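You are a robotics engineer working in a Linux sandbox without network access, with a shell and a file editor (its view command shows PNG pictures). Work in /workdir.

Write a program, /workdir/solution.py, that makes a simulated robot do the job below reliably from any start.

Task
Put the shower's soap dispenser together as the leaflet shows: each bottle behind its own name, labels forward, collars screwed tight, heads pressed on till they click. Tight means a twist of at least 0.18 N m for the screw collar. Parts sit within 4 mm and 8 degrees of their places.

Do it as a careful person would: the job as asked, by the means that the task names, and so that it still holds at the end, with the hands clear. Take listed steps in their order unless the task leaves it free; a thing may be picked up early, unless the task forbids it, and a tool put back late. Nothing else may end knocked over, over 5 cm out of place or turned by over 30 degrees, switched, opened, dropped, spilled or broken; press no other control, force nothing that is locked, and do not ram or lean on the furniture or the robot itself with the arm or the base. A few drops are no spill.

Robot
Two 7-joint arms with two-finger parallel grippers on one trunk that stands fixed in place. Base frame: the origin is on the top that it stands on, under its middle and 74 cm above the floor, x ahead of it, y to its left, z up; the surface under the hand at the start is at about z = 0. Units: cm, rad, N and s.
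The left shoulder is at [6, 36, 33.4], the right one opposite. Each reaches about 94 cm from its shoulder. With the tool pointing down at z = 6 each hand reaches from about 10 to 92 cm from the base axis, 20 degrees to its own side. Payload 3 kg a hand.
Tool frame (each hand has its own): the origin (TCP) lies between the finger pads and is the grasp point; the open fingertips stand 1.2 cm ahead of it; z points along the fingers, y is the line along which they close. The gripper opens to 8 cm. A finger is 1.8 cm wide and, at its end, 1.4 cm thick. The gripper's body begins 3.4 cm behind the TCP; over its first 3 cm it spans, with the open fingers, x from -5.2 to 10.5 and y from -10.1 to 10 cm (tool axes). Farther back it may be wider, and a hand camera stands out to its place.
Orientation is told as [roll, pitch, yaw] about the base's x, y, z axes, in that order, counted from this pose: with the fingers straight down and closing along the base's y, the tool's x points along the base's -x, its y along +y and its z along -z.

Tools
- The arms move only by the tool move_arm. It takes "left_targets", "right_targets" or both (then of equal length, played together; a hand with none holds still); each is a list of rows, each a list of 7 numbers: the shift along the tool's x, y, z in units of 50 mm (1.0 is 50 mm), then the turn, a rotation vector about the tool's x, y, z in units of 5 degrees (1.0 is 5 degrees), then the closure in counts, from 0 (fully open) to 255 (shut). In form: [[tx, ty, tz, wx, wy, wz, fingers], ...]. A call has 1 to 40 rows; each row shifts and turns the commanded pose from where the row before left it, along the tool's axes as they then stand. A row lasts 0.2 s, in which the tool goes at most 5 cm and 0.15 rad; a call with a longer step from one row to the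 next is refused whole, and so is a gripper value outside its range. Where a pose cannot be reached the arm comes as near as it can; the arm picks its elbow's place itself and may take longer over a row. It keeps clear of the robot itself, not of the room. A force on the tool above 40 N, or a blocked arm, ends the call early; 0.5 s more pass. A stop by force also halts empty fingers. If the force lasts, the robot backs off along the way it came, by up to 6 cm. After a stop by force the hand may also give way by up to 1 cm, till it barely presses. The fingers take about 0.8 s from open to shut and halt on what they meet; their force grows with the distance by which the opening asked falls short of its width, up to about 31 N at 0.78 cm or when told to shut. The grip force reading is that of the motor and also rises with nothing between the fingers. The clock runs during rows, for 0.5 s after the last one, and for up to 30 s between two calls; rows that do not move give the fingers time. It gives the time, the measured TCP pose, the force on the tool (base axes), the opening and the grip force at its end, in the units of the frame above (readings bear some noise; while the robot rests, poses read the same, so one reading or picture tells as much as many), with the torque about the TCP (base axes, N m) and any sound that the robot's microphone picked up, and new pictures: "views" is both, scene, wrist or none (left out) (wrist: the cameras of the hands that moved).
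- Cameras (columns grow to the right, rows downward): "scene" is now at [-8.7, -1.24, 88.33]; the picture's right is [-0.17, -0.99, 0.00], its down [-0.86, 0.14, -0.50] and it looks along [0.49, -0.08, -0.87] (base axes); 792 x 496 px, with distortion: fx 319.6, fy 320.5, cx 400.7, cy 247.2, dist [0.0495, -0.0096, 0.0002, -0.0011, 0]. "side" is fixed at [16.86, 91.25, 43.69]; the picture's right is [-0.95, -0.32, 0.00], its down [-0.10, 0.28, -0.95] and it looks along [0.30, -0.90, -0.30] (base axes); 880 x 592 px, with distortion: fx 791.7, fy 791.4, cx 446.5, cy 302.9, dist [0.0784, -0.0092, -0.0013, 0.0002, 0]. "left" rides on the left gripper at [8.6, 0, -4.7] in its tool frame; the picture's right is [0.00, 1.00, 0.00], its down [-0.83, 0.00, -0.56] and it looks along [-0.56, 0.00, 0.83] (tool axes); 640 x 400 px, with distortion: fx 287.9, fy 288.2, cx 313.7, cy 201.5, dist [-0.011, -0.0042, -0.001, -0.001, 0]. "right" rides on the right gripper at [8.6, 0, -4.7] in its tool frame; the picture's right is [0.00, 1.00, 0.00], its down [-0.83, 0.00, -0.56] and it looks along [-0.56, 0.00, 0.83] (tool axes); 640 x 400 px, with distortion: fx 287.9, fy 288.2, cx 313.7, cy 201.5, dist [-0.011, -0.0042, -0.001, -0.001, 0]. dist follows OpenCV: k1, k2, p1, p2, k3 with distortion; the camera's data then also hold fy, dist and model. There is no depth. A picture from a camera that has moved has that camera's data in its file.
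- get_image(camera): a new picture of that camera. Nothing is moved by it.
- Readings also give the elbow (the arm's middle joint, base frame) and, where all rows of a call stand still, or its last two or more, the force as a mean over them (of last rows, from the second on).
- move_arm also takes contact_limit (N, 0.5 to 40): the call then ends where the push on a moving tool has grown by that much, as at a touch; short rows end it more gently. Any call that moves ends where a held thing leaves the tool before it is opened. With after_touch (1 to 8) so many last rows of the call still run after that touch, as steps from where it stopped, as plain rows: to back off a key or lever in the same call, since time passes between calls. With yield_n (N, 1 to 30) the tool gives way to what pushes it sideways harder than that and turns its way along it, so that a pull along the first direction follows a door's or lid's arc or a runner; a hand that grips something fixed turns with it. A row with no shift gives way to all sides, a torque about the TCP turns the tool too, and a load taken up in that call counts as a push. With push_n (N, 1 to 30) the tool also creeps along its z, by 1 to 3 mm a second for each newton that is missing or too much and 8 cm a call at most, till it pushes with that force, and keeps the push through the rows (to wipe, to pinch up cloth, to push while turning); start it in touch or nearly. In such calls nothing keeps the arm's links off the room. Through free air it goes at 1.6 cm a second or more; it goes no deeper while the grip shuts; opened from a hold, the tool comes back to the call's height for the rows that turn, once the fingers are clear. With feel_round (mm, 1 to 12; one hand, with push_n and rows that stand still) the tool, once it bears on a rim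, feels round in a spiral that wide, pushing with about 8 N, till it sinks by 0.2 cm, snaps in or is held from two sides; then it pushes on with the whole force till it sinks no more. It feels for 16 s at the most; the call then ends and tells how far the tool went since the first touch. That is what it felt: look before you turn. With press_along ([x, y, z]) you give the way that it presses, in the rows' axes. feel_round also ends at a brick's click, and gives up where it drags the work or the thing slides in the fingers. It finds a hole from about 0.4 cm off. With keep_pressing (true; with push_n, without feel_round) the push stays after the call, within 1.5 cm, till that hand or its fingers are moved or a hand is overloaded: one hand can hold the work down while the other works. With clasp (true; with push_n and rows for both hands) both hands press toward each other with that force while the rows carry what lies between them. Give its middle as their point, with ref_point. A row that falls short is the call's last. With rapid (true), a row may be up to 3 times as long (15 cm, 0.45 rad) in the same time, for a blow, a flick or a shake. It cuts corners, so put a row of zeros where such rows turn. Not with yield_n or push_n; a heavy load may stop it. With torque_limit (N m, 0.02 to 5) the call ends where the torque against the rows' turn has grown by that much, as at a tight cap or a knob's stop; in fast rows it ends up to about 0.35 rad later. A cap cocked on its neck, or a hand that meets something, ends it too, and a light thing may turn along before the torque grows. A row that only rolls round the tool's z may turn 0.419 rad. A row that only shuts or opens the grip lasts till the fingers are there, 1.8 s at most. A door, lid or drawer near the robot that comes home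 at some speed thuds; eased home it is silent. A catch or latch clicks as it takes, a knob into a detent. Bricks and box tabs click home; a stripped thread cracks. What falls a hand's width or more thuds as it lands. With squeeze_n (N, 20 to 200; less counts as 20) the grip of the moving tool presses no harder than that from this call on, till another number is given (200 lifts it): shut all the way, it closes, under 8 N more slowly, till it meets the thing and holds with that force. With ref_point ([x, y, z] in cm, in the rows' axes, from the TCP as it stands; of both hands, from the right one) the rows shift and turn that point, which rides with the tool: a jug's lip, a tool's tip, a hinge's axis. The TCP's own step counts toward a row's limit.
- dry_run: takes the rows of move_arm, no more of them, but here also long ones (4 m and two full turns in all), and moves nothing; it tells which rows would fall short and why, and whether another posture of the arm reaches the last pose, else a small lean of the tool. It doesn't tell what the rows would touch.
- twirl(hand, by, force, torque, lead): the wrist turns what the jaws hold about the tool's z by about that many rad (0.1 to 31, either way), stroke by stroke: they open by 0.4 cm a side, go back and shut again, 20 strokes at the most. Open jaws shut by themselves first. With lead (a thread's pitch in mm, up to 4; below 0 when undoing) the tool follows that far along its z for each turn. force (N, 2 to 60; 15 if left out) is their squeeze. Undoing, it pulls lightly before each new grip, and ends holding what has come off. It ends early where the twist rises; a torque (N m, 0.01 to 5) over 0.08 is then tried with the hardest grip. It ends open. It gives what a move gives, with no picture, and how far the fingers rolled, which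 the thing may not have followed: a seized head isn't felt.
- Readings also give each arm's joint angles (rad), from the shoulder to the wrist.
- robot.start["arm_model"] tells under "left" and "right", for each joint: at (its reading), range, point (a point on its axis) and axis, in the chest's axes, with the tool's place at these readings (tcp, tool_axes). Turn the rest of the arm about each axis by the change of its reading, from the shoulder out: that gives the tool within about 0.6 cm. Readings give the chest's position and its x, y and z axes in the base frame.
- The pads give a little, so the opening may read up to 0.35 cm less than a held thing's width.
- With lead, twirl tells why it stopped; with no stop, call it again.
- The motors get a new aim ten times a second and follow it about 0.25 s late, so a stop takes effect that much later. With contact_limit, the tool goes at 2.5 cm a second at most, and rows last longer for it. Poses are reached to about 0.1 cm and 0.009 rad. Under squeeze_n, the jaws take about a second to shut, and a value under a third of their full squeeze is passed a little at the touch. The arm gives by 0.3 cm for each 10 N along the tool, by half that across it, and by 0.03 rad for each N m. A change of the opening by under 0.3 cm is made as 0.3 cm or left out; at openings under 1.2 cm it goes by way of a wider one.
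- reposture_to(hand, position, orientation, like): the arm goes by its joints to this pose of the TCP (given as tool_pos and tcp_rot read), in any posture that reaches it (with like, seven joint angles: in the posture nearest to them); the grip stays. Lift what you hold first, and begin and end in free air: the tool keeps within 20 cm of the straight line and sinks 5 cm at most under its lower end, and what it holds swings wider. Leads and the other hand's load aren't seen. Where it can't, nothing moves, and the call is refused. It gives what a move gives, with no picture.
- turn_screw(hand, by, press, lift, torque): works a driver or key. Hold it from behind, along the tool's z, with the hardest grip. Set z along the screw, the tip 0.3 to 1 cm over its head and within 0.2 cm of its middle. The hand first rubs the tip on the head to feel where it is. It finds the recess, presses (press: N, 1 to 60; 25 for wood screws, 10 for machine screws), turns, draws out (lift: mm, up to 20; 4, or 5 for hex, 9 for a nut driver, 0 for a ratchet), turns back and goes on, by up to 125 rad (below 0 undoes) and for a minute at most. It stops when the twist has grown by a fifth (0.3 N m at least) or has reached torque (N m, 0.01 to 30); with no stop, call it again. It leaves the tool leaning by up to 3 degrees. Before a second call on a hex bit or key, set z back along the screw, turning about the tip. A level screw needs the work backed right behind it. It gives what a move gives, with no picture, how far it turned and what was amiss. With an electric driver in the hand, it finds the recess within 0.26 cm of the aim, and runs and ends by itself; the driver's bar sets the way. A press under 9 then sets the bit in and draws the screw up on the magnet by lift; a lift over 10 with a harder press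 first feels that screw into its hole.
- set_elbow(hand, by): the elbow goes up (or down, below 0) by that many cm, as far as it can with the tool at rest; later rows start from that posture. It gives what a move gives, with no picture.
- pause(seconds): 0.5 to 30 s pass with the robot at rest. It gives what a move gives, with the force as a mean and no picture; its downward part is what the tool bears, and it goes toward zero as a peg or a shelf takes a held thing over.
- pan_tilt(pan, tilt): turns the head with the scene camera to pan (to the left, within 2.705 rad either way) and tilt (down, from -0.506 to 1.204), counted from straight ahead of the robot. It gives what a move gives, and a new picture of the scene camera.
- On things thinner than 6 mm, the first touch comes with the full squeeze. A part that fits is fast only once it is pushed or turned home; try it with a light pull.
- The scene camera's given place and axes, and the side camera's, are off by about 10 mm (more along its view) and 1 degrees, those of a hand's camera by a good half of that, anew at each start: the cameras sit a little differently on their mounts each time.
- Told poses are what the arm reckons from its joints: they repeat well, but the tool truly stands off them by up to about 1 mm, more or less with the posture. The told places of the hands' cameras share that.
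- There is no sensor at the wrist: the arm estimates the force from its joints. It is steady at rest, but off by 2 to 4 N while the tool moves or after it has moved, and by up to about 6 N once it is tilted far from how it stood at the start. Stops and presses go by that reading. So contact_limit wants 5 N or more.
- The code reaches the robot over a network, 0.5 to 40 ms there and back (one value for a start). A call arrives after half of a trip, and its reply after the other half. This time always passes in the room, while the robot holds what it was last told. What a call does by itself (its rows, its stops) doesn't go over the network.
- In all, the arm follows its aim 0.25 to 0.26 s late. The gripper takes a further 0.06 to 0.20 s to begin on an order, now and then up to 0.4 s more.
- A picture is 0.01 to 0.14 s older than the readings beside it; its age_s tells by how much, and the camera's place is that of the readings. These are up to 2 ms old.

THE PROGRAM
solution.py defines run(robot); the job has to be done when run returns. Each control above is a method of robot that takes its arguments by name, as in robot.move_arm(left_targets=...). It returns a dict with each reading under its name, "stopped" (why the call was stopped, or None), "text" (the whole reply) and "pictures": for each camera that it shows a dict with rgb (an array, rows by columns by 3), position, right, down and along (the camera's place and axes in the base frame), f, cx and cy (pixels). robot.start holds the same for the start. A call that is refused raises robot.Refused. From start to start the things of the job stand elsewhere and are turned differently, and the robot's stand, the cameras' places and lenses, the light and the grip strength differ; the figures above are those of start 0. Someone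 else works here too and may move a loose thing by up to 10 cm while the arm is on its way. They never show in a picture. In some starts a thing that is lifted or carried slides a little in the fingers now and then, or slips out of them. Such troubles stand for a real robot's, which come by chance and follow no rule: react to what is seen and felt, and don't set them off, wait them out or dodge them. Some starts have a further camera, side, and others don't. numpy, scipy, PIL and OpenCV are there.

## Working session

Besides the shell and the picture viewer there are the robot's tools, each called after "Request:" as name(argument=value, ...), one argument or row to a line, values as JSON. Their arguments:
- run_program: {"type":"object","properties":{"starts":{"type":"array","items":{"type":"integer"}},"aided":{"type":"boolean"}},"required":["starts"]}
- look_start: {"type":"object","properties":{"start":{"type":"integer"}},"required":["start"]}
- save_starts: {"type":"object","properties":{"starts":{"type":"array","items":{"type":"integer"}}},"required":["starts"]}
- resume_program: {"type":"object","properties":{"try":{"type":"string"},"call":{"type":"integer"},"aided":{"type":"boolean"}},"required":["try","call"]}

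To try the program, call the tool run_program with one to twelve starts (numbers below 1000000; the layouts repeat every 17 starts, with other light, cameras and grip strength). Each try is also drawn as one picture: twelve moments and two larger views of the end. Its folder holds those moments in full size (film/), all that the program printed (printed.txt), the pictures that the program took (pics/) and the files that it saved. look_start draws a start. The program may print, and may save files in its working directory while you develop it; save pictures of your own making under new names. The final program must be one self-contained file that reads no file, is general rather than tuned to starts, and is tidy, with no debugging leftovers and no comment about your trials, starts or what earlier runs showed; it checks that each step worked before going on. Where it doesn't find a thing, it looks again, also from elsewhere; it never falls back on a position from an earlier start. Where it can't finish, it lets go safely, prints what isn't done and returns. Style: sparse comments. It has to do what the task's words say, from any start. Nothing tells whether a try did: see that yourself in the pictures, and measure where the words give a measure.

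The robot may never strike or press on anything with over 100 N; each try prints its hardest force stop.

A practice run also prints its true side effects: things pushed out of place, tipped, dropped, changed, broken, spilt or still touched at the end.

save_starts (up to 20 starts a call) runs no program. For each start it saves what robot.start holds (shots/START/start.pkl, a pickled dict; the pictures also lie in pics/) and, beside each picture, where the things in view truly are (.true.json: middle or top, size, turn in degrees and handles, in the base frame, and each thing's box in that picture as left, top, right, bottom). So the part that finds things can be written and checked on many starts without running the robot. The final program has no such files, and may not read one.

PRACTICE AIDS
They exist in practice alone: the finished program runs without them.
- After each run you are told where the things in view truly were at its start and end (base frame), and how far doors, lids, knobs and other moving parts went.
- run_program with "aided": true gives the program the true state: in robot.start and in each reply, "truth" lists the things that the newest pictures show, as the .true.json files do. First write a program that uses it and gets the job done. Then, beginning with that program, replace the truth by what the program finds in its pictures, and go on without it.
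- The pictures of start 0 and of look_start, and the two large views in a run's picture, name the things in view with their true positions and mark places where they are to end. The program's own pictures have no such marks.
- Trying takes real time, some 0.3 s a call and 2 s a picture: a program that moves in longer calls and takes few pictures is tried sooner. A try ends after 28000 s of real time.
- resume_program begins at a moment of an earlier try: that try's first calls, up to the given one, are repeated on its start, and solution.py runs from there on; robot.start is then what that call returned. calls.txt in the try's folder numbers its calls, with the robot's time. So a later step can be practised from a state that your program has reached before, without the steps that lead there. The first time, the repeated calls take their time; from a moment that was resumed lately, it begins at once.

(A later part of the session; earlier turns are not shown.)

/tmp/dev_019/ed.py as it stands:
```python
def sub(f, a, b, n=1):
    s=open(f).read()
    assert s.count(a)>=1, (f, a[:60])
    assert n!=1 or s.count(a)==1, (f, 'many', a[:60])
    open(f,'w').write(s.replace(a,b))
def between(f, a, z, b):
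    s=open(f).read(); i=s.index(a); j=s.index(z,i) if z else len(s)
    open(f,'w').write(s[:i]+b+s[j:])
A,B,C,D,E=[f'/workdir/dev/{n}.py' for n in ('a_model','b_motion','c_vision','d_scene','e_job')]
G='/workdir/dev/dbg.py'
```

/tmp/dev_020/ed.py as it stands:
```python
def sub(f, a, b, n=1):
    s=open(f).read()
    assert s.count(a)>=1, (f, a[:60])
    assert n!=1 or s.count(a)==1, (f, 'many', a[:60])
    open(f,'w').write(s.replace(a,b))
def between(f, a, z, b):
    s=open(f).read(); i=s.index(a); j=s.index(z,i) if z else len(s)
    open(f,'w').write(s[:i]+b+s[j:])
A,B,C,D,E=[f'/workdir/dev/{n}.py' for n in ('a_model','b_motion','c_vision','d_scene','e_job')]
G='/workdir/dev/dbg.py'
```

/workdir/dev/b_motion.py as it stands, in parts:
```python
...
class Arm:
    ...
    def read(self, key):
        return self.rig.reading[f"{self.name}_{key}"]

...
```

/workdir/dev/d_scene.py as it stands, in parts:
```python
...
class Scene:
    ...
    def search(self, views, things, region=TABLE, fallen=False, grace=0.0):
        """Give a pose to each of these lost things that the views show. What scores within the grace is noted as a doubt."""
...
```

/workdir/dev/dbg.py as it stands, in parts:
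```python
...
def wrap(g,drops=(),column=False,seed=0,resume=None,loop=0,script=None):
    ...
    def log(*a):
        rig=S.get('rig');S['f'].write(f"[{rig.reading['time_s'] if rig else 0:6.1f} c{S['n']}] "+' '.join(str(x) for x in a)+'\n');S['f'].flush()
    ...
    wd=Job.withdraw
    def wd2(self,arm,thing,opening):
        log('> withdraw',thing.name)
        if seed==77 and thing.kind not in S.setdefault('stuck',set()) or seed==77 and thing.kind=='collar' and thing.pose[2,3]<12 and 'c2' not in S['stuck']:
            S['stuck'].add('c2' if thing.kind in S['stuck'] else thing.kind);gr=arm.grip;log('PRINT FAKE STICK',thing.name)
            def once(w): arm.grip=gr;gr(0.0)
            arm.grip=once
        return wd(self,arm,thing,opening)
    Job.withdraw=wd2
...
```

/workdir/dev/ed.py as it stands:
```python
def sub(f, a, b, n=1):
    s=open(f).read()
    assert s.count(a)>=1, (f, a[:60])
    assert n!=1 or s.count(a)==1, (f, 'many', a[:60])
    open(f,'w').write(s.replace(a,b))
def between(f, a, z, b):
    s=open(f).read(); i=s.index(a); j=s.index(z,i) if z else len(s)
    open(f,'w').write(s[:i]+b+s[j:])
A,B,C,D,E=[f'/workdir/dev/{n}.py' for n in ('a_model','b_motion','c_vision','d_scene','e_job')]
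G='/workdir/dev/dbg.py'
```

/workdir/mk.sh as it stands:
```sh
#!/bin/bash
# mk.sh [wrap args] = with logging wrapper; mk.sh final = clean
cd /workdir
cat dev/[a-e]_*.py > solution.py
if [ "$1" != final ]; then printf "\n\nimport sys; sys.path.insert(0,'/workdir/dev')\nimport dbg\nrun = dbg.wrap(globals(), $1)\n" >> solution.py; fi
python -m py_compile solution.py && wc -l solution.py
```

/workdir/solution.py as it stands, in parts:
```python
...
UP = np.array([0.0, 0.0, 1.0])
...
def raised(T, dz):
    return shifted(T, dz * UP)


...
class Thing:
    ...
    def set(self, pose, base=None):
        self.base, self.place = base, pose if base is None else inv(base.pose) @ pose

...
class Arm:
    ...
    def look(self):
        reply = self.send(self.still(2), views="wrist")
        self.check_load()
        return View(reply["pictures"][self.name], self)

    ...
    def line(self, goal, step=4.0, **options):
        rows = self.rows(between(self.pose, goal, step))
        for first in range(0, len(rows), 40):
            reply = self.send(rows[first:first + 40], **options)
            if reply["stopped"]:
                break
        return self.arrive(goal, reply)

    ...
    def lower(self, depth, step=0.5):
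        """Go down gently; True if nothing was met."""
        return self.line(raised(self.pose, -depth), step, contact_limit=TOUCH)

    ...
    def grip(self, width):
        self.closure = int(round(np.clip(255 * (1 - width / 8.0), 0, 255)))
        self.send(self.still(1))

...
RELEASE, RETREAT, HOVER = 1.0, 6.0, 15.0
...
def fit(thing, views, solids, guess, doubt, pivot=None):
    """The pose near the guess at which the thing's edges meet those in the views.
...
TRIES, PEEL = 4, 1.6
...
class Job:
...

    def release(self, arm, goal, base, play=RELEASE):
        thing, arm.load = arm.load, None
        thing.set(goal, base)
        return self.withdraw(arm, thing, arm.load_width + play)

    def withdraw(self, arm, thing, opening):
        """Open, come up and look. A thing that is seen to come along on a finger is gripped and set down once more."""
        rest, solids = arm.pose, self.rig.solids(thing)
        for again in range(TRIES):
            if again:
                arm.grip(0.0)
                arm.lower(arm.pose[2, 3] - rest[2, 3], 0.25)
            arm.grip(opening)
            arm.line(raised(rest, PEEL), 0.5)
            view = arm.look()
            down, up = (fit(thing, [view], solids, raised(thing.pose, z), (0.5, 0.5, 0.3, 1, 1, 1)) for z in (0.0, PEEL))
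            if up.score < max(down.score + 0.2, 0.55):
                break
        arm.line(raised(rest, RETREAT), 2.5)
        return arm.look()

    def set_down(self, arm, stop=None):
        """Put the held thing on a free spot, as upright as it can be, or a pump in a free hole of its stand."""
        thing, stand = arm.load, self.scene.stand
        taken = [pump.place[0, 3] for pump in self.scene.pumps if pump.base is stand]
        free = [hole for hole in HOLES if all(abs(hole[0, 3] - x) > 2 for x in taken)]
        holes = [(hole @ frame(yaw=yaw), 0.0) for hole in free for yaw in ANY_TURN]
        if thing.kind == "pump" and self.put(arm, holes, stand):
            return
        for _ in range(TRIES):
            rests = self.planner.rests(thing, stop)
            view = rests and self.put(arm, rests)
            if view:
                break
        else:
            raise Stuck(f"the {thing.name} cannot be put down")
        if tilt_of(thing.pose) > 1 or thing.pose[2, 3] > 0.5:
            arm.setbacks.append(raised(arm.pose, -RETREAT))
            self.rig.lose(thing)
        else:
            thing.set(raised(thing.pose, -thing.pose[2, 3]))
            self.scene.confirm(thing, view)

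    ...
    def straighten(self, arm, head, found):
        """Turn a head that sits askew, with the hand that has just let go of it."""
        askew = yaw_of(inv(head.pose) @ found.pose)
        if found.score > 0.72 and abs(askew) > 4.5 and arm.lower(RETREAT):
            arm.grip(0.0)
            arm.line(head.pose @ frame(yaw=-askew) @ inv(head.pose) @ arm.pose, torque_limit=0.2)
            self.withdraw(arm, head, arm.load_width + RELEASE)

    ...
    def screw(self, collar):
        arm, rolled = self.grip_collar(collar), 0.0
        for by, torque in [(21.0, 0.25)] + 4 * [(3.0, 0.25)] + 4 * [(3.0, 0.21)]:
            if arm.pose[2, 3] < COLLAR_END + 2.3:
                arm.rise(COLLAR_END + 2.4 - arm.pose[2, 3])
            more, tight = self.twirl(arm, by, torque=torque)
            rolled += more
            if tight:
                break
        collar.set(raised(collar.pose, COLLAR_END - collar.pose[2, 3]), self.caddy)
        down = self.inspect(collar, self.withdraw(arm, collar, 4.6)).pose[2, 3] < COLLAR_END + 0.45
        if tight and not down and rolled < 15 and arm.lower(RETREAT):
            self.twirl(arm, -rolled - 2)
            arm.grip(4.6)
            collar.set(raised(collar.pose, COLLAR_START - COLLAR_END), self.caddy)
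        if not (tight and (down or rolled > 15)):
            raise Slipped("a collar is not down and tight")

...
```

```bash
cd /workdir && for s in 9 14; do echo == $s; python - <<E
import re
L=open('runs/061_start$s/log.txt').read().split('\n');o=''
for l in L:
    if '> withdraw' in l: o+='\n'+l.split('withdraw')[1]
    elif 'FAKE' in l: o+=' FAKE'
    elif '<genexpr>' in l and o: o+=' '+re.search(r's([\d.]+) n(\d+)',l)[0].replace(' n','/')
print(o)
E
done; grep -A45 "FAKE STICK collar" runs/061_start14/log.txt | cut -c1-150 | head -60
```

```text
== 9

 tray FAKE s0.33/400 s0.69/462 s0.77/434 s0.39/447
 green bottle FAKE s0.41/221 s0.80/168 s0.76/227 s0.37/178
 orange bottle s0.89/197 s0.45/208
 orange bottle s0.80/229 s0.42/175
 blue bottle s0.85/207 s0.39/141
 pump FAKE s0.22/65 s0.47/65
 pump s0.63/93 s0.13/102
 pump s0.79/87 s0.18/112
 pump s0.34/109 s0.08/112
 collar FAKE s0.16/83 s0.85/92 s0.88/84 s0.07/95
 collar FAKE s0.39/79 s0.81/78 s0.94/77 s0.13/87
 collar s0.91/84 s0.02/97
 collar s0.86/72 s0.16/86
 collar s0.86/83 s0.02/98
 collar s0.79/80 s0.07/91
 head FAKE s0.29/92 s0.89/90 s0.96/110 s0.19/126
 head s0.15/108 s0.94/102 s0.94/105 s0.24/115
 head s0.92/131 s0.06/145
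 head s0.95/113 s0.30/136
== 14

 tray FAKE s0.39/335 s0.68/395 s0.71/384 s0.33/444
 green bottle FAKE s0.50/170 s0.83/140 s0.84/205 s0.45/149
 orange bottle s0.77/233 s0.37/181
 blue bottle s0.91/151 s0.41/117
 pump FAKE s0.27/71 s0.41/61
 pump s0.65/92 s0.30/108
 pump s0.58/95 s0.31/92
 pump s0.52/66 s0.20/84
 pump s0.68/91 s0.32/118
 collar FAKE s0.34/85 s0.61/89 s0.81/81 s0.15/90
 collar FAKE s0.45/76 s0.64/78
[ 599.0 c372] PRINT FAKE STICK collar
[ 602.1 c375]     v102 <genexpr> collar s0.34 n85 moved 0.39/0.1 err -0.04 0.13 -1.64 yaw 0.1 tilt 0/0.1
[ 602.1 c375]     v102 <genexpr> collar s0.61 n89 moved 0.12/0.0 err 0.07 -0.14 0.06 yaw 0.1 tilt 0/0.0
[ 607.8 c380]     v103 <genexpr> collar s0.81 n81 moved 0.09/0.0 err 0.14 -0.14 0.02 yaw 0.1 tilt 0/0.0
[ 607.8 c380]     v103 <genexpr> collar s0.15 n90 moved 0.22/0.0 err -0.01 -0.17 1.63 yaw 0.1 tilt 0/0.0
[ 609.8 c382]     v104 inspect collar s0.86 n64 moved 0.05/0.0 err 0.14 -0.10 0.00 yaw 0.1 tilt 0/0.0
[ 609.8 c382]     v104 inspect collar s0.85 n65 moved 0.06/0.3 err 0.14 -0.10 -0.02 yaw 0.1 tilt 0/0.3
[ 609.8 c382] > screw 
[ 615.0 c388]     v105 follow caddy s0.71 n238 moved 0.02/0.0 err 0.06 -0.08 0.00 yaw 0.1 tilt 0/0.0
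[ 615.0 c388]     v105 see_part collar s0.83 n63 moved 0.05/0.0 err 0.12 -0.08 -0.00 yaw 0.1 tilt 0/0.0
[ 617.2 c390]     v106 follow caddy s0.69 n250 moved 0.03/0.1 err 0.07 -0.11 0.00 yaw 0.1 tilt 0/0.0
[ 617.2 c390]     v106 see_part collar s0.78 n69 moved 0.03/0.0 err 0.13 -0.14 -0.00 yaw 0.1 tilt 0/0.0
[ 685.7 c393]   TEXT twirl fingers rolled: 18.326 / strokes: 7 [[0.216, 0.072, 0.386, 2.562, -0.038, 0.518, -3.293]]
[ 685.7 c393]    twirl left stopped: None heard: None [42.91, 10.2, 14.23] [1.3, 0.0, -0.3] 5.11
[ 708.2 c394]   TEXT twirl fingers rolled: 0.855 / strokes: 2 / stopped: the twist at the wrist rose to the torque asked for [[0.321, 0.07, 0.281, 2.5
[ 708.2 c394]    twirl left stopped: the twist at the wrist rose to the torque asked for heard: None [42.89, 10.25, 14.13] [2.1, 0.1, -0.2] 5.14
[ 708.2 c394] > withdraw collar
[ 708.2 c394] PRINT FAKE STICK collar
[ 711.9 c397]     v107 <genexpr> collar s0.45 n76 moved 0.24/0.1 err 0.08 -0.02 -1.72 yaw 0.1 tilt 0/0.1
[ 711.9 c397]     v107 <genexpr> collar s0.64 n78 moved 0.09/0.1 err 0.04 -0.25 0.04 yaw 0.1 tilt 0/0.1
[ 713.9 c399]     v108 inspect collar s0.05 n59 moved 0.00/0.0 err -0.07 -0.14 -6.05 yaw 0.1 tilt 1/0.0
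[ 713.9 c399]     v108 inspect collar s0.08 n60 moved 0.22/0.2 err 0.02 -0.18 -5.85 yaw 0.1 tilt 1/0.2
[ 713.9 c399] > take collar left cost 2.2 at [ 31.7 -25.7   0. ] lean 0 tilt 0 rel 0 w 3.35 direct True
[ 723.2 c404]     v109 follow collar s0.04 n44 moved 0.03/0.0 err 0.13 -0.22 0.00 yaw 0.0 tilt 0/0.0
[ 723.2 c404] > lose collar [ 34.9 -35.4   0. ]
[ 723.2 c404] PRINT something near the collar has been moved
[ 723.2 c404] > examine collar [ 34.9 -35.4   0. ] tilt 0
[ 732.4 c407]    move_arm left stopped:  row 11 (left hand): the force on the tool passed its limit at 56 N (the readings are from heard: None [35.54,
[ 738.1 c411]    move_arm left stopped:  row 11 (left hand): the force on the tool passed its limit at 40 N (the readings are from heard: None [35.5, 
[ 744.2 c415] REFUSED move_arm the arm keeps meeting something that has not been seen {} from None
[ 744.2 c415] PRINT Not done: putting the collar in its place, and what comes after it; the arm keeps meeting something that has not been seen
[ 752.2 c418] cpu 81
```

```bash
cd /workdir && grep -n "withdraw head" runs/061_start9/log.txt; awk '/withdraw head/{n++} n==2' runs/061_start9/log.txt | head -12 | cut -c1-130; cd dev; n=$(awk '/withdraw head/{n++} n==2' ../runs/061_start9/log.txt | grep -m1 -o " v[0-9]*" | tr -d ' v'); python show.py 061_start9:$n:160,100,320 061_start9:$((n+1)):160,100,320
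```

```text
336:[1154.5 c554] > withdraw head
370:[1210.3 c594] > withdraw head
389:[1263.6 c623] > withdraw head
422:[1314.8 c660] > withdraw head
[1210.3 c594] > withdraw head
[1213.8 c597]     v149 <genexpr> head s0.15 n108 moved 0.29/0.1 err -0.21 -0.07 -1.19 yaw -0.4 tilt 1/0.0
[1213.8 c597]     v149 <genexpr> head s0.94 n102 moved 0.56/0.1 err -0.03 -0.09 0.12 yaw -0.6 tilt 1/0.0
[1216.2 c599]    move_arm left stopped:  row 4 (left hand): TOUCH heard: None [55.34, 6.1, 18.97] [0.6, -1.6, 0.2] 2.02
[1218.9 c602]     v150 <genexpr> head s0.94 n105 moved 0.07/0.1 err 0.07 0.11 0.02 yaw -0.5 tilt 2/0.1
[1218.9 c602]     v150 <genexpr> head s0.24 n115 moved 0.11/0.0 err 0.03 0.00 1.48 yaw -0.4 tilt 2/0.0
[1220.9 c604]     v151 inspect head s0.98 n81 moved 0.04/0.2 err 0.09 0.10 -0.05 yaw -0.6 tilt 2/0.0
[1220.9 c604]     v151 inspect head s0.99 n81 moved 0.07/0.7 err 0.10 0.08 -0.00 yaw -0.6 tilt 2/0.7
[1220.9 c604]     v151 inspect orange bottle s0.89 n67 moved 0.05/0.1 err 0.01 -0.02 -0.00 yaw 0.5 tilt 0/0.0
[1220.9 c604]     v151 inspect orange bottle s0.93 n66 moved 0.17/0.4 err 0.01 0.00 -0.16 yaw 0.6 tilt 0/0.4
[1220.9 c604] > take head left cost 12.1 at [ 15.1 -20.4   0. ] lean 15 tilt 0 rel -15 w 5.2 direct False
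[1241.0 c609]     v152 follow head s0.94 n74 moved 0.04/0.3 err 0.01 -0.01 0.00 yaw 1.1 tilt 0/0.0
```

View /workdir/v/a.png

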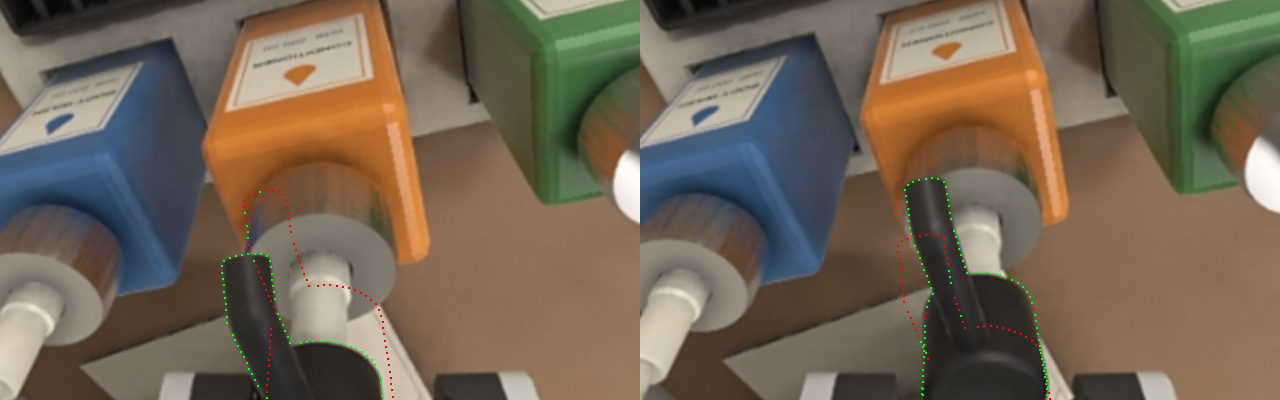

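```bash
cd /workdir/dev && cat > /tmp/p.py <<'E'
from ed import *
between(E,'    def release(self, arm, goal, base','    def set_down(','''    def release(self, arm, goal, base, play=RELEASE):
        thing, arm.load = arm.load, None
        thing.set(goal, base)
        return self.withdraw(arm, thing, arm.load_width, play)

    def withdraw(self, arm, thing, width, play=RELEASE, tries=TRIES):
        """Open, come up in two steps and look. A thing that comes along on a finger is gripped and set down once more."""
        rest, solids = arm.pose, self.rig.solids(thing)
        arm.grip(width + play)
        for height in (PEEL, RETREAT):
            arm.line(raised(rest, height), height / 2.5)
            view = arm.look()
            down, up = (fit(thing, [view], solids, raised(thing.pose, z), (0.6, 0.6, 0.3, 1, 1, 1)) for z in (0.0, height))
            if tries and up.score > max(down.score + 0.05, 0.35):
                arm.grip(0.0)
                if abs(arm.width - width) < 0.4:
                    print(f"the {thing.name} has come up on a finger")
                    arm.lower(height, 0.25)
                    return self.withdraw(arm, thing, width, play, tries - 1)
                arm.grip(width + play)
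        return view

''')
sub(E,"self.withdraw(arm, head, arm.load_width + RELEASE)","self.withdraw(arm, head, arm.load_width)")
sub(E,"self.withdraw(arm, collar, 4.6)","self.withdraw(arm, collar, 3.3, 1.8)")
sub(G,"def wd2(self,arm,thing,opening):","def wd2(self,arm,thing,*opening):")
sub(G,"return wd(self,arm,thing,opening)","return wd(self,arm,thing,*opening)")
E
PYTHONPATH=. python /tmp/p.py && cd .. && ./mk.sh "seed=77" && awk 'length>128' solution.py | head -3; cat > wd.py <<'E'
import re,sys
for r in sys.argv[1:]:
    L=open(f'runs/{r}/log.txt').read().split('\n');o=''
    for l in L:
        if '> withdraw' in l: o+=' |'+l.split('withdraw')[1].split()[-1]
        elif 'FAKE' in l: o+=' FAKE'
        elif 'on a finger' in l: o+=' UP'
        elif '<genexpr>' in l and o: o+=' '+re.search(r's([\d.]+) n(\d+)',l)[1][1:]
    print(r,o)
E
```

```text
1944 solution.py
```

Request:
run_program(
  starts=[14,1],
  aided=true,
)

```text
start 14: the program ran to its end; ended at 1243 s after 668 calls; force stops 0; side effects: none; picture: runs/062_start14/film.png
truly, at the start (base frame, cm): dispenser caddy middle [41.4, 2.1, 1.8], turned -80.0 degrees; drip tray middle [23.5, -3.1, 1.1], turned 87.0 degrees; green dispenser bottle middle [53.2, 29.1, 6.1], turned -2.0 degrees; dip pump middle [46.1, -24.9, 8.8], turned -92.0 degrees; orange dispenser bottle middle [21.2, 15.0, 6.1], turned -134.0 degrees; dip pump middle [45.9, -30.9, 8.8], turned -92.0 degrees; blue dispenser bottle middle [42.9, 26.4, 6.1], turned 78.0 degrees; dip pump middle [45.7, -36.9, 8.8], turned -92.0 degrees; screw collar middle [32.7, -15.0, 1.0], turned 62.0 degrees; pump head middle [14.9, -6.7, 1.1], turned -71.0 degrees; screw collar middle [31.6, -25.5, 1.0], turned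 78.0 degrees; pump head middle [12.4, -14.9, 1.1], turned -70.0 degrees; screw collar middle [34.8, -35.2, 1.0], turned 78.0 degrees; pump head middle [14.6, -23.1, 1.1], turned -126.0 degrees; pump stand middle [45.9, -30.9, 6.1], turned -92.0 degrees; leaflet middle [69.6, 26.4, 13.3], turned -88.0 degrees
truly, at the end (base frame, cm): dispenser caddy middle [41.4, 2.1, 1.8], turned -80.0 degrees; drip tray middle [38.1, 1.4, 3.9], turned 100.0 degrees; green dispenser bottle middle [42.7, 10.2, 7.1], turned -80.0 degrees; dip pump middle [45.5, -5.2, 9.8], turned -67.0 degrees; orange dispenser bottle middle [44.1, 2.5, 7.1], turned -80.0 degrees; dip pump middle [44.1, 2.5, 9.8], turned -59.0 degrees; blue dispenser bottle middle [45.5, -5.2, 7.1], turned -80.0 degrees; dip pump middle [42.8, 10.2, 9.8], turned -33.0 degrees; screw collar middle [42.7, 10.2, 12.7], turned 97.0 degrees; pump head middle [41.3, 10.0, 17.6], turned -80.0 degrees; screw collar middle [44.1, 2.5, 12.7], turned 114.0 degrees; pump head middle [42.7, 2.3, 17.4], turned -80.0 degrees; screw collar middle [45.5, -5.2, 12.7], turned -160.0 degrees; pump head middle [44.0, -5.4, 17.5], turned -80.0 degrees

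start 1: the program ran to its end; ended at 1106 s after 570 calls; force stops 0; side effects: none; picture: runs/062_start1/film.png
truly, at the start (base frame, cm): dispenser caddy middle [58.0, 5.6, 1.8], turned 179.0 degrees; drip tray middle [15.8, 4.4, 1.1], turned 80.0 degrees; green dispenser bottle middle [26.1, 30.4, 6.1], turned -93.0 degrees; dip pump middle [48.1, -14.0, 8.8], turned -62.0 degrees; orange dispenser bottle middle [37.2, 37.5, 6.1], turned -14.0 degrees; dip pump middle [50.9, -19.3, 8.8], turned -62.0 degrees; blue dispenser bottle middle [36.8, 22.7, 6.1], turned 96.0 degrees; dip pump middle [53.7, -24.7, 8.8], turned -62.0 degrees; screw collar middle [26.9, 2.0, 1.0], turned 118.0 degrees; pump head middle [31.4, -4.2, 1.1], turned -114.0 degrees; screw collar middle [37.9, -12.4, 1.0], turned 99.0 degrees; pump head middle [27.6, -10.4, 1.1], turned -71.0 degrees; screw collar middle [34.6, -22.7, 1.0], turned 60.0 degrees; pump head middle [15.5, -11.3, 1.1], turned -123.0 degrees; leaflet middle [62.1, 39.5, 13.3], turned -91.0 degrees; pump stand middle [50.9, -19.3, 6.1], turned -62.0 degrees
truly, at the end (base frame, cm): dispenser caddy middle [58.0, 5.6, 1.8], turned 179.0 degrees; drip tray middle [58.1, 9.0, 3.9], turned 179.0 degrees; green dispenser bottle middle [65.8, 2.6, 7.1], turned 179.0 degrees; dip pump middle [50.2, 2.8, 9.8], turned -48.0 degrees; orange dispenser bottle middle [58.0, 2.7, 7.1], turned 180.0 degrees; dip pump middle [58.0, 2.7, 9.8], turned -51.0 degrees; blue dispenser bottle middle [50.2, 2.8, 7.1], turned 179.0 degrees; dip pump middle [65.8, 2.6, 9.8], turned -34.0 degrees; screw collar middle [65.8, 2.6, 12.7], turned 126.0 degrees; pump head middle [58.1, 4.2, 17.5], turned 178.0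 degrees; screw collar middle [50.2, 2.8, 12.7], turned 103.0 degrees; pump head middle [65.9, 4.1, 17.5], turned 178.0 degrees; screw collar middle [58.0, 2.7, 12.7], turned 99.0 degrees; pump head middle [50.2, 4.3, 17.5], turned 179.0 degrees
```

```bash
cd /workdir && python wd.py 062_start14 062_start1; grep -h PRINT runs/062_start*/log.txt | cut -c1-110; tail -3 solution.py
```

```text
062_start14  |tray FAKE .37 .74 UP |tray .70 .46 .89 .35 |bottle FAKE .49 .78 UP |bottle .84 .43 .89 .18 |bottle .77 .36 .91 .15 |bottle .94 .41 .94 .19 |pump FAKE .25 .48 UP |pump .65 .24 .95 .25 |pump .60 .29 .95 .25 |pump .72 .19 .96 .11 |collar FAKE .26 .74 UP |collar .64 .23 .90 .17 |collar FAKE .40 .67 UP |collar .74 .19 .85 .12 |collar .88 .04 .94 .06 |collar .93 .04 .95 .06 |collar .79 .09 .95 .15 |collar .94 .09 .96 .07 |head FAKE .27 .98 UP |head .00 .27 .99 .28 |head .96 .30 .00 .17 |head .87 .32 .84 .20 .30 .55 |head .98 .14 .98 .01 |head .97 .23 .93 .00
062_start1  |tray FAKE .20 .53 UP |tray .57 .46 .73 .36 |bottle FAKE .39 .52 UP |bottle .90 .45 .81 .21 |bottle .82 .40 .90 .15 |bottle .81 .44 .88 .14 |pump FAKE .27 .65 UP |pump .54 .30 .96 .21 |pump .34 .30 .91 .15 |pump .84 .28 .94 .27 |collar FAKE .29 .68 UP |collar .87 .13 .86 .10 |collar FAKE .38 .66 UP |collar .80 .10 .91 .07 |collar .87 .25 .87 .09 |collar .90 .12 .94 .14 |collar .97 .10 .98 .13 |collar .85 .15 .89 .13 |head FAKE .35 .36 .11 .94 UP |head .99 .12 .94 .06 |head .99 .11 .93 .00 |head .86 .22 .91 .17
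[ 179.1 c83] PRINT FAKE STICK tray
[ 182.9 c87] PRINT the tray has come up on a finger
[ 228.8 c120] PRINT FAKE STICK green bottle
[ 232.5 c124] PRINT the green bottle has come up on a finger
[ 371.1 c220] PRINT FAKE STICK pump
[ 374.8 c224] PRINT the pump has come up on a finger
[ 529.6 c322] PRINT FAKE STICK collar
[ 533.3 c326] PRINT the collar has come up on a finger
[ 640.3 c343] PRINT FAKE STICK collar
[ 644.3 c347] PRINT the collar has come up on a finger
[ 664.4 c362] PRINT the collar is not where it was
[1004.5 c492] PRINT FAKE STICK head
[1010.4 c498] PRINT the head has come up on a finger
[ 159.4 c70] PRINT FAKE STICK tray
[ 163.3 c74] PRINT the tray has come up on a finger
[ 210.4 c113] PRINT FAKE STICK green bottle
[ 214.1 c117] PRINT the green bottle has come up on a finger
[ 367.9 c217] PRINT FAKE STICK pump
[ 371.6 c221] PRINT the pump has come up on a finger
[ 515.3 c321] PRINT FAKE STICK collar
[ 519.0 c325] PRINT the collar has come up on a finger
[ 627.6 c342] PRINT FAKE STICK collar
[ 631.7 c346] PRINT the collar has come up on a finger
[ 971.0 c471] PRINT FAKE STICK head
[ 974.6 c475] PRINT the head has come up on a finger
[1072.8 c538] PRINT the head has been put down, to be taken anew
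[1150.1 c597] PRINT a head does not click
[1174.7 c613] PRINT the head has been put down, to be taken anew
import sys; sys.path.insert(0,'/workdir/dev')
import dbg
run = dbg.wrap(globals(), seed=77)
```

```bash
cd /workdir && awk '/c492\] > withdraw/{p=1} p' runs/062_start14/log.txt | grep -v "follow caddy\|see_part\|push z" | cut -c1-135 | head -75
```

```text
(no output)
```

```bash
cd /workdir && for s in 14 1; do grep -c . runs/062_start$s/log.txt; done; awk '/FAKE STICK head/{p=1} p' runs/062_start14/log.txt | grep -v "follow caddy\|see_part\|push z" | cut -c1-135 | head -70
```

```text
512
418
[ 971.0 c471] PRINT FAKE STICK head
[ 973.8 c474]     v123 <genexpr> head s0.27 n86 moved 0.54/0.1 err 0.62 -0.21 -1.26 yaw 0.1 tilt 0/0.1
[ 973.8 c474]     v123 <genexpr> head s0.98 n79 moved 0.23/0.1 err 0.02 0.02 0.05 yaw -0.1 tilt 0/0.0
[ 974.6 c475] PRINT the head has come up on a finger
[ 976.8 c476]    move_arm left stopped:  row 7 (left hand): TOUCH heard: None [42.83, 10.17, 18.17] [0.4, -2.0, 1.6] 2.1
[ 976.8 c476] > withdraw head
[ 979.7 c479]     v124 <genexpr> head s1.00 n102 moved 0.08/0.0 err 0.08 -0.03 0.01 yaw -0.0 tilt 0/0.0
[ 979.7 c479]     v124 <genexpr> head s0.27 n119 moved 0.51/0.1 err -0.45 0.14 1.48 yaw -0.1 tilt 0/0.1
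[ 981.7 c481]     v125 <genexpr> head s0.99 n76 moved 0.07/0.0 err 0.09 -0.04 -0.04 yaw 0.0 tilt 0/0.0
[ 981.7 c481]     v125 <genexpr> head s0.28 n92 moved 0.56/0.0 err 0.21 0.51 5.98 yaw -0.0 tilt 0/0.0
[ 981.7 c481]     v125 inspect head s0.99 n78 moved 0.06/0.1 err 0.09 -0.04 -0.05 yaw 0.1 tilt 0/0.0
[ 981.7 c481]     v125 inspect head s0.99 n76 moved 0.07/0.1 err 0.09 -0.04 -0.02 yaw 0.0 tilt 0/0.1
[ 981.7 c481]     v125 inspect green bottle s0.77 n57 moved 0.07/0.1 err 0.12 -0.00 -0.00 yaw 0.0 tilt 0/0.1
[ 981.7 c481]     v125 inspect green bottle s0.88 n55 moved 0.22/0.3 err 0.14 -0.03 -0.22 yaw -0.0 tilt 0/0.3
[ 981.7 c481] > take head left cost 3.0 at [ 13.9 -14.5   0. ] lean 15 tilt 0 rel 15 w 2.15 direct True
[ 992.1 c486]     v126 follow head s0.99 n54 moved 0.05/0.7 err 0.09 -0.07 0.00 yaw -0.7 tilt 0/0.0
[ 996.3 c490]     v127 follow head s0.98 n92 moved 0.02/0.0 err 0.07 -0.07 0.00 yaw -0.6 tilt 0/0.0
[1001.1 c494] > put 1
[1005.5 c496]     v128 turned head s0.98 n79 moved 0.05/0.3 err 0.07 0.01 0.01 yaw -0.5 tilt 0/0.2
[1007.4 c498]     v129 turned head s0.98 n79 moved 0.04/0.3 err 0.07 0.03 0.00 yaw 0.0 tilt 0/0.1
[1009.9 c500]     v130 turned head s0.99 n79 moved 0.04/0.5 err 0.05 0.03 0.02 yaw -0.1 tilt 0/0.4
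[1013.2 c502]   lowered head z 17.10 short 0.17 F [1.2, -0.6, 4.4]
[1017.8 c507]    move_arm left stopped: None heard: snap [44.21, 2.43, 18.07] [-1.7, 1.1, 16.5] 2.1
[1018.8 c508] > release tcp z 18.07 over seat -0.05 tilt 0 floor 16.4
[1018.8 c508] > withdraw head
[1022.1 c511]     v131 <genexpr> head s0.96 n106 moved 0.08/0.0 err 0.02 -0.04 0.04 yaw -0.4 tilt 0/0.0
[1022.1 c511]     v131 <genexpr> head s0.30 n123 moved 0.60/0.2 err -0.59 0.11 1.56 yaw -0.5 tilt 0/0.1
[1024.1 c513]     v132 <genexpr> head s1.00 n76 moved 0.10/0.1 err 0.04 -0.05 0.02 yaw -0.4 tilt 0/0.0
[1024.1 c513]     v132 <genexpr> head s0.17 n117 moved 0.11/0.0 err 0.10 0.02 6.07 yaw -0.4 tilt 0/0.0
[1024.1 c513]     v132 inspect head s0.99 n77 moved 0.07/0.4 err 0.01 -0.03 0.05 yaw 0.0 tilt 0/0.0
[1024.1 c513]     v132 inspect head s0.99 n75 moved 0.12/0.3 err 0.06 -0.05 -0.02 yaw -0.2 tilt 0/0.1
[1024.1 c513]     v132 inspect orange bottle s0.81 n57 moved 0.09/0.1 err 0.22 -0.01 -0.00 yaw -0.4 tilt 0/0.1
[1024.1 c513]     v132 inspect orange bottle s0.96 n55 moved 0.22/0.6 err 0.20 -0.05 -0.21 yaw -0.3 tilt 0/0.6
[1024.1 c513] > take head right cost 13.7 at [ 15.8 -24.    0. ] lean 45 tilt 0 rel 45 w 5.2 direct False
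[1045.8 c519]     v133 follow head s0.98 n51 moved 0.08/0.6 err -0.03 0.02 0.00 yaw -0.9 tilt 0/0.0
[1050.4 c523]     v134 follow head s0.83 n100 moved 0.05/0.8 err -0.06 0.06 0.00 yaw -0.1 tilt 0/0.0
[1055.7 c527] > put 505
[1061.0 c529]     v135 turned head s0.91 n129 moved 0.09/0.3 err -0.03 0.08 -0.03 yaw 0.2 tilt 0/0.0
[1063.2 c531]     v136 turned head s0.85 n128 moved 0.04/0.3 err 0.08 0.05 -0.04 yaw 0.7 tilt 0/0.0
[1067.8 c533]    move_arm right stopped:  row 16 (right hand): TOUCH heard: None [20.9, -11.02, 1.71] [-2.8, 2.8, 0.6] 5.0
[1067.8 c533]   lowered head z -0.03 short 0.32 F [-2.8, 2.8, 0.6]
[1067.8 c533] > release tcp z 1.71 over seat 0.00 tilt 0 floor -0.0
[1067.8 c533] > withdraw head
[1070.8 c536]     v137 <genexpr> head s0.87 n114 moved 0.06/0.1 err 0.02 0.01 -0.08 yaw 0.7 tilt 0/0.0
[1070.8 c536]     v137 <genexpr> head s0.32 n132 moved 0.54/0.1 err -0.54 0.02 1.53 yaw 0.7 tilt 0/0.0
[1072.8 c538]     v138 <genexpr> head s0.84 n79 moved 0.04/0.0 err -0.00 0.02 -0.07 yaw 0.7 tilt 0/0.0
[1072.8 c538]     v138 <genexpr> head s0.20 n129 moved 0.62/0.1 err -0.43 -0.44 5.95 yaw 0.8 tilt 0/0.0
[1072.8 c538]     v138 follow head s0.84 n80 moved 0.02/0.2 err -0.02 0.01 0.00 yaw 0.5 tilt 0/0.0
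[1072.8 c538] PRINT the head has been put down, to be taken anew
[1072.8 c538] > take head left cost 2.3 at [ 22. -12.   0.] lean 0 tilt 0 rel -0 w 2.15 direct True
[1090.5 c546]     v139 follow head s0.96 n58 moved 0.10/0.4 err 0.06 -0.05 0.00 yaw 0.9 tilt 0/0.0
[1094.7 c550]     v140 follow head s0.99 n91 moved 0.06/0.1 err 0.12 -0.04 0.00 yaw 0.8 tilt 0/0.0
[1100.3 c554] > put 1
[1105.2 c557]     v141 turned head s0.96 n74 moved 0.05/0.9 err 0.06 -0.06 0.06 yaw 0.3 tilt 0/0.2
[1107.3 c559]     v142 turned head s0.96 n74 moved 0.05/0.8 err 0.03 0.08 0.01 yaw 0.9 tilt 0/0.2
[1109.7 c561]     v143 turned head s0.96 n74 moved 0.05/1.0 err 0.04 0.07 0.02 yaw 1.1 tilt 0/0.2
[1113.4 c563]    move_arm left stopped:  row 7 (left hand): TOUCH heard: None [46.04, -5.07, 18.68] [1.0, -0.4, 2.3] 2.13
[1113.4 c563]   lowered head z 17.21 short 0.27 F [1.0, -0.4, 2.3]
[1114.3 c564]     v144 turned head s0.96 n74 moved 0.06/0.8 err 0.06 0.06 0.05 yaw 1.0 tilt 0/0.1
[1117.8 c567]    move_arm left stopped:  row 6 (left hand): TOUCH heard: None [45.94, -5.09, 18.69] [1.9, 0.0, 0.7] 2.13
[1117.8 c567]   lowered head z 17.22 short 0.29 F [1.9, 0.0, 0.7]
[1118.8 c568]     v145 turned head s0.96 n74 moved 0.07/0.7 err 0.01 0.03 0.07 yaw 0.9 tilt 0/0.1
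[1122.2 c571]    move_arm left stopped:  row 6 (left hand): TOUCH heard: None [46.23, -4.99, 18.68] [1.7, -0.8, 1.6] 2.13
[1122.2 c571]   lowered head z 17.21 short 0.28 F [1.7, -0.8, 1.6]
[1123.2 c572]     v146 turned head s0.97 n74 moved 0.07/0.7 err 0.04 0.06 0.05 yaw 0.9 tilt 0/0.1
[1126.4 c575]   lowered head z 17.20 short 0.27 F [1.5, 0.9, 4.5]
[1127.3 c576]     v147 turned head s0.96 n74 moved 0.07/0.9 err 0.01 0.02 0.05 yaw 0.5 tilt 0/0.1
[1130.8 c579]    move_arm left stopped:  row 5 (left hand): TOUCH heard: None [46.13, -4.93, 18.69] [-0.6, -0.2, -0.1] 2.13
[1130.8 c579]   lowered head z 17.22 short 0.28 F [-0.6, -0.2, -0.1]
[1131.7 c580]     v148 turned head s0.96 n74 moved 0.07/0.8 err 0.09 -0.00 0.04 yaw 0.9 tilt 0/0.1
```

```bash
cd /workdir && awk '/c554\] > put/{p=1} p' runs/062_start14/log.txt | grep -v "TOUCH" | cut -c1-125 | awk 'NR<14 || NR>22' | head -62; cd dev; python show.py 062_start14:143 062_start14:144:160,100,320
```

```text
[1100.3 c554] > put 1
[1105.2 c557]     v141 turned head s0.96 n74 moved 0.05/0.9 err 0.06 -0.06 0.06 yaw 0.3 tilt 0/0.2
[1105.2 c557]     v141 follow caddy s0.89 n351 moved 0.12/0.4 err -0.01 -0.08 0.00 yaw -0.0 tilt 0/0.0
[1105.2 c557]     v141 see_part collar s0.85 n51 moved 0.12/0.0 err 0.14 -0.03 -0.05 yaw -0.0 tilt 0/0.0
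[1105.2 c557]     v141 see_part pump s0.96 n35 moved 0.10/0.0 err 0.14 -0.02 -0.00 yaw -0.0 tilt 0/0.0
[1107.3 c559]     v142 turned head s0.96 n74 moved 0.05/0.8 err 0.03 0.08 0.01 yaw 0.9 tilt 0/0.2
[1107.3 c559]     v142 follow caddy s0.92 n327 moved 0.04/0.0 err -0.02 -0.05 0.00 yaw 0.0 tilt 0/0.0
[1107.3 c559]     v142 see_part collar s0.84 n51 moved 0.01/0.0 err 0.14 0.01 -0.05 yaw 0.0 tilt 0/0.0
[1107.3 c559]     v142 see_part pump s0.96 n35 moved 0.03/0.0 err 0.11 0.00 -0.00 yaw 0.0 tilt 0/0.0
[1109.7 c561]     v143 turned head s0.96 n74 moved 0.05/1.0 err 0.04 0.07 0.02 yaw 1.1 tilt 0/0.2
[1109.7 c561]     v143 follow caddy s0.85 n166 moved 0.44/0.0 err 0.41 0.04 0.00 yaw -0.0 tilt 0/0.0
[1109.7 c561]     v143 see_part collar s0.10 n72 moved 0.03/0.0 err 0.54 0.08 -0.05 yaw -0.0 tilt 0/0.0
[1109.7 c561]     v143 see_part pump s0.43 n36 moved 0.04/0.0 err 0.50 0.09 -0.00 yaw -0.0 tilt 0/0.0
[1131.7 c580]     v148 turned head s0.96 n74 moved 0.07/0.8 err 0.09 -0.00 0.04 yaw 0.9 tilt 0/0.1
[1135.2 c583]   lowered head z 17.21 short 0.28 F [1.5, -0.1, 1.3]
[1136.2 c584]     v149 turned head s0.97 n74 moved 0.05/0.8 err 0.00 -0.02 0.05 yaw 1.0 tilt 0/0.5
[1139.8 c587]   lowered head z 17.20 short 0.26 F [2.1, -0.2, 2.3]
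[1140.8 c588]     v150 turned head s0.97 n74 moved 0.06/0.8 err 0.01 0.05 0.05 yaw -0.1 tilt 0/0.1
[1144.3 c591]   lowered head z 17.21 short 0.27 F [2.1, 0.6, 2.0]
[1145.2 c592]     v151 turned head s0.95 n74 moved 0.06/0.8 err 0.02 0.01 0.04 yaw -0.1 tilt 0/0.1
[1146.2 c593]   push z 17.21 F [3.3, 0.8, 4.5]
[1147.2 c594]   push z 17.20 F [2.5, 1.5, 9.2]
[1148.1 c595]   push z 17.20 F [1.8, 1.8, 12.9]
[1149.0 c596]   push z 17.20 F [0.8, 2.7, 17.0]
[1150.1 c597]   push z 17.20 F [2.5, 0.7, 8.8]
[1150.1 c597] PRINT a head does not click
[1152.0 c599]     v152 <genexpr> blue bottle s0.30 n124 moved 0.09/0.4 err 0.44 0.22 2.00 yaw 0.1 tilt 0/0.4
[1152.0 c599]     v152 <genexpr> blue bottle s0.55 n110 moved 0.12/0.5 err 0.42 0.19 -0.00 yaw 0.0 tilt 0/0.5
[1153.0 c600]     v153 turned head s0.97 n75 moved 0.07/0.9 err 0.05 -0.01 0.04 yaw -0.0 tilt 0/0.1
[1153.0 c600] > put 504
[1162.6 c604]     v154 turned head s0.96 n73 moved 0.06/0.9 err 0.04 0.02 0.02 yaw 0.9 tilt 0/0.2
[1164.8 c606]     v155 turned head s0.97 n75 moved 0.04/0.7 err 0.04 0.00 -0.00 yaw 0.7 tilt 0/0.2
[1169.7 c608]   lowered head z -0.01 short 0.21 F [1.1, -0.4, 0.6]
[1169.7 c608] > release tcp z 1.46 over seat 0.00 tilt 0 floor -0.0
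[1169.7 c608] > withdraw head
[1172.7 c611]     v156 <genexpr> head s0.98 n101 moved 0.05/0.1 err 0.07 -0.04 -0.01 yaw 0.1 tilt 0/0.1
[1172.7 c611]     v156 <genexpr> head s0.14 n111 moved 0.05/0.0 err 0.08 -0.05 1.59 yaw -0.0 tilt 0/0.0
[1174.7 c613]     v157 <genexpr> head s0.98 n80 moved 0.06/0.1 err 0.10 -0.07 -0.02 yaw 0.1 tilt 0/0.0
[1174.7 c613]     v157 <genexpr> head s0.01 n111 moved 0.14/0.0 err 0.16 0.13 6.00 yaw -0.0 tilt 0/0.0
[1174.7 c613]     v157 follow head s0.98 n80 moved 0.06/0.3 err 0.08 -0.06 0.00 yaw 0.3 tilt 0/0.0
[1174.7 c613] PRINT the head has been put down, to be taken anew
[1174.7 c613] > take head left cost 2.9 at [23.3 -9.8  0. ] lean 0 tilt 0 rel 0 w 2.15 direct True
[1183.3 c616]     v158 follow head s0.96 n51 moved 0.06/0.0 err 0.03 -0.04 0.00 yaw 0.3 tilt 0/0.0
[1187.5 c620]     v159 follow head s0.89 n84 moved 0.02/0.4 err 0.01 -0.05 0.00 yaw -0.1 tilt 0/0.0
[1192.2 c624] > put 1
[1196.1 c627]     v160 turned head s0.97 n40 moved 0.07/0.1 err 0.01 0.01 0.13 yaw -0.3 tilt 0/0.0
[1196.1 c627]     v160 follow caddy s0.97 n191 moved 0.44/0.0 err -0.02 -0.08 0.00 yaw 0.0 tilt 0/0.0
[1196.1 c627]     v160 see_part collar s0.90 n52 moved 0.13/0.0 err 0.03 0.02 -0.05 yaw 0.0 tilt 0/0.0
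[1196.1 c627]     v160 see_part pump s0.52 n33 moved 0.10/0.0 err -0.01 -0.05 -0.00 yaw 0.0 tilt 0/0.0
[1198.0 c629]     v161 turned head s0.97 n40 moved 0.05/0.1 err 0.07 -0.05 0.08 yaw 0.1 tilt 0/0.1
[1198.0 c629]     v161 follow caddy s0.77 n220 moved 0.02/0.0 err -0.01 -0.09 0.00 yaw -0.0 tilt 0/0.0
[1198.0 c629]     v161 see_part collar s0.96 n54 moved 0.02/0.0 err 0.02 0.01 -0.05 yaw -0.0 tilt 0/0.0
[1198.0 c629]     v161 see_part pump s0.54 n34 moved 0.06/0.0 err 0.04 -0.06 -0.00 yaw -0.0 tilt 0/0.0
[1200.5 c631]     v162 turned head s0.97 n40 moved 0.04/0.1 err 0.06 -0.04 0.05 yaw 0.2 tilt 0/0.1
[1200.5 c631]     v162 follow caddy s0.84 n195 moved 0.16/0.1 err 0.15 -0.06 0.00 yaw 0.1 tilt 0/0.0
[1200.5 c631]     v162 see_part collar s0.70 n70 moved 0.11/0.0 err 0.08 0.00 -0.05 yaw 0.1 tilt 0/0.0
[1200.5 c631]     v162 see_part pump s0.83 n38 moved 0.06/0.0 err 0.04 -0.06 -0.00 yaw 0.1 tilt 0/0.0
[1203.8 c633]   lowered head z 17.14 short 0.20 F [1.6, 1.2, 4.6]
[1204.8 c634]     v163 turned head s0.93 n40 moved 0.05/0.2 err 0.01 -0.02 0.06 yaw 0.1 tilt 0/0.1
[1207.6 c637]   lowered head z 17.19 short 0.26 F [-1.0, 0.7, 4.0]
[1208.5 c638]     v164 turned head s0.95 n40 moved 0.06/0.1 err 0.04 -0.06 0.08 yaw -0.2 tilt 0/0.2
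[1211.8 c641]   lowered head z 17.15 short 0.21 F [-0.2, 0.3, 2.2]
```

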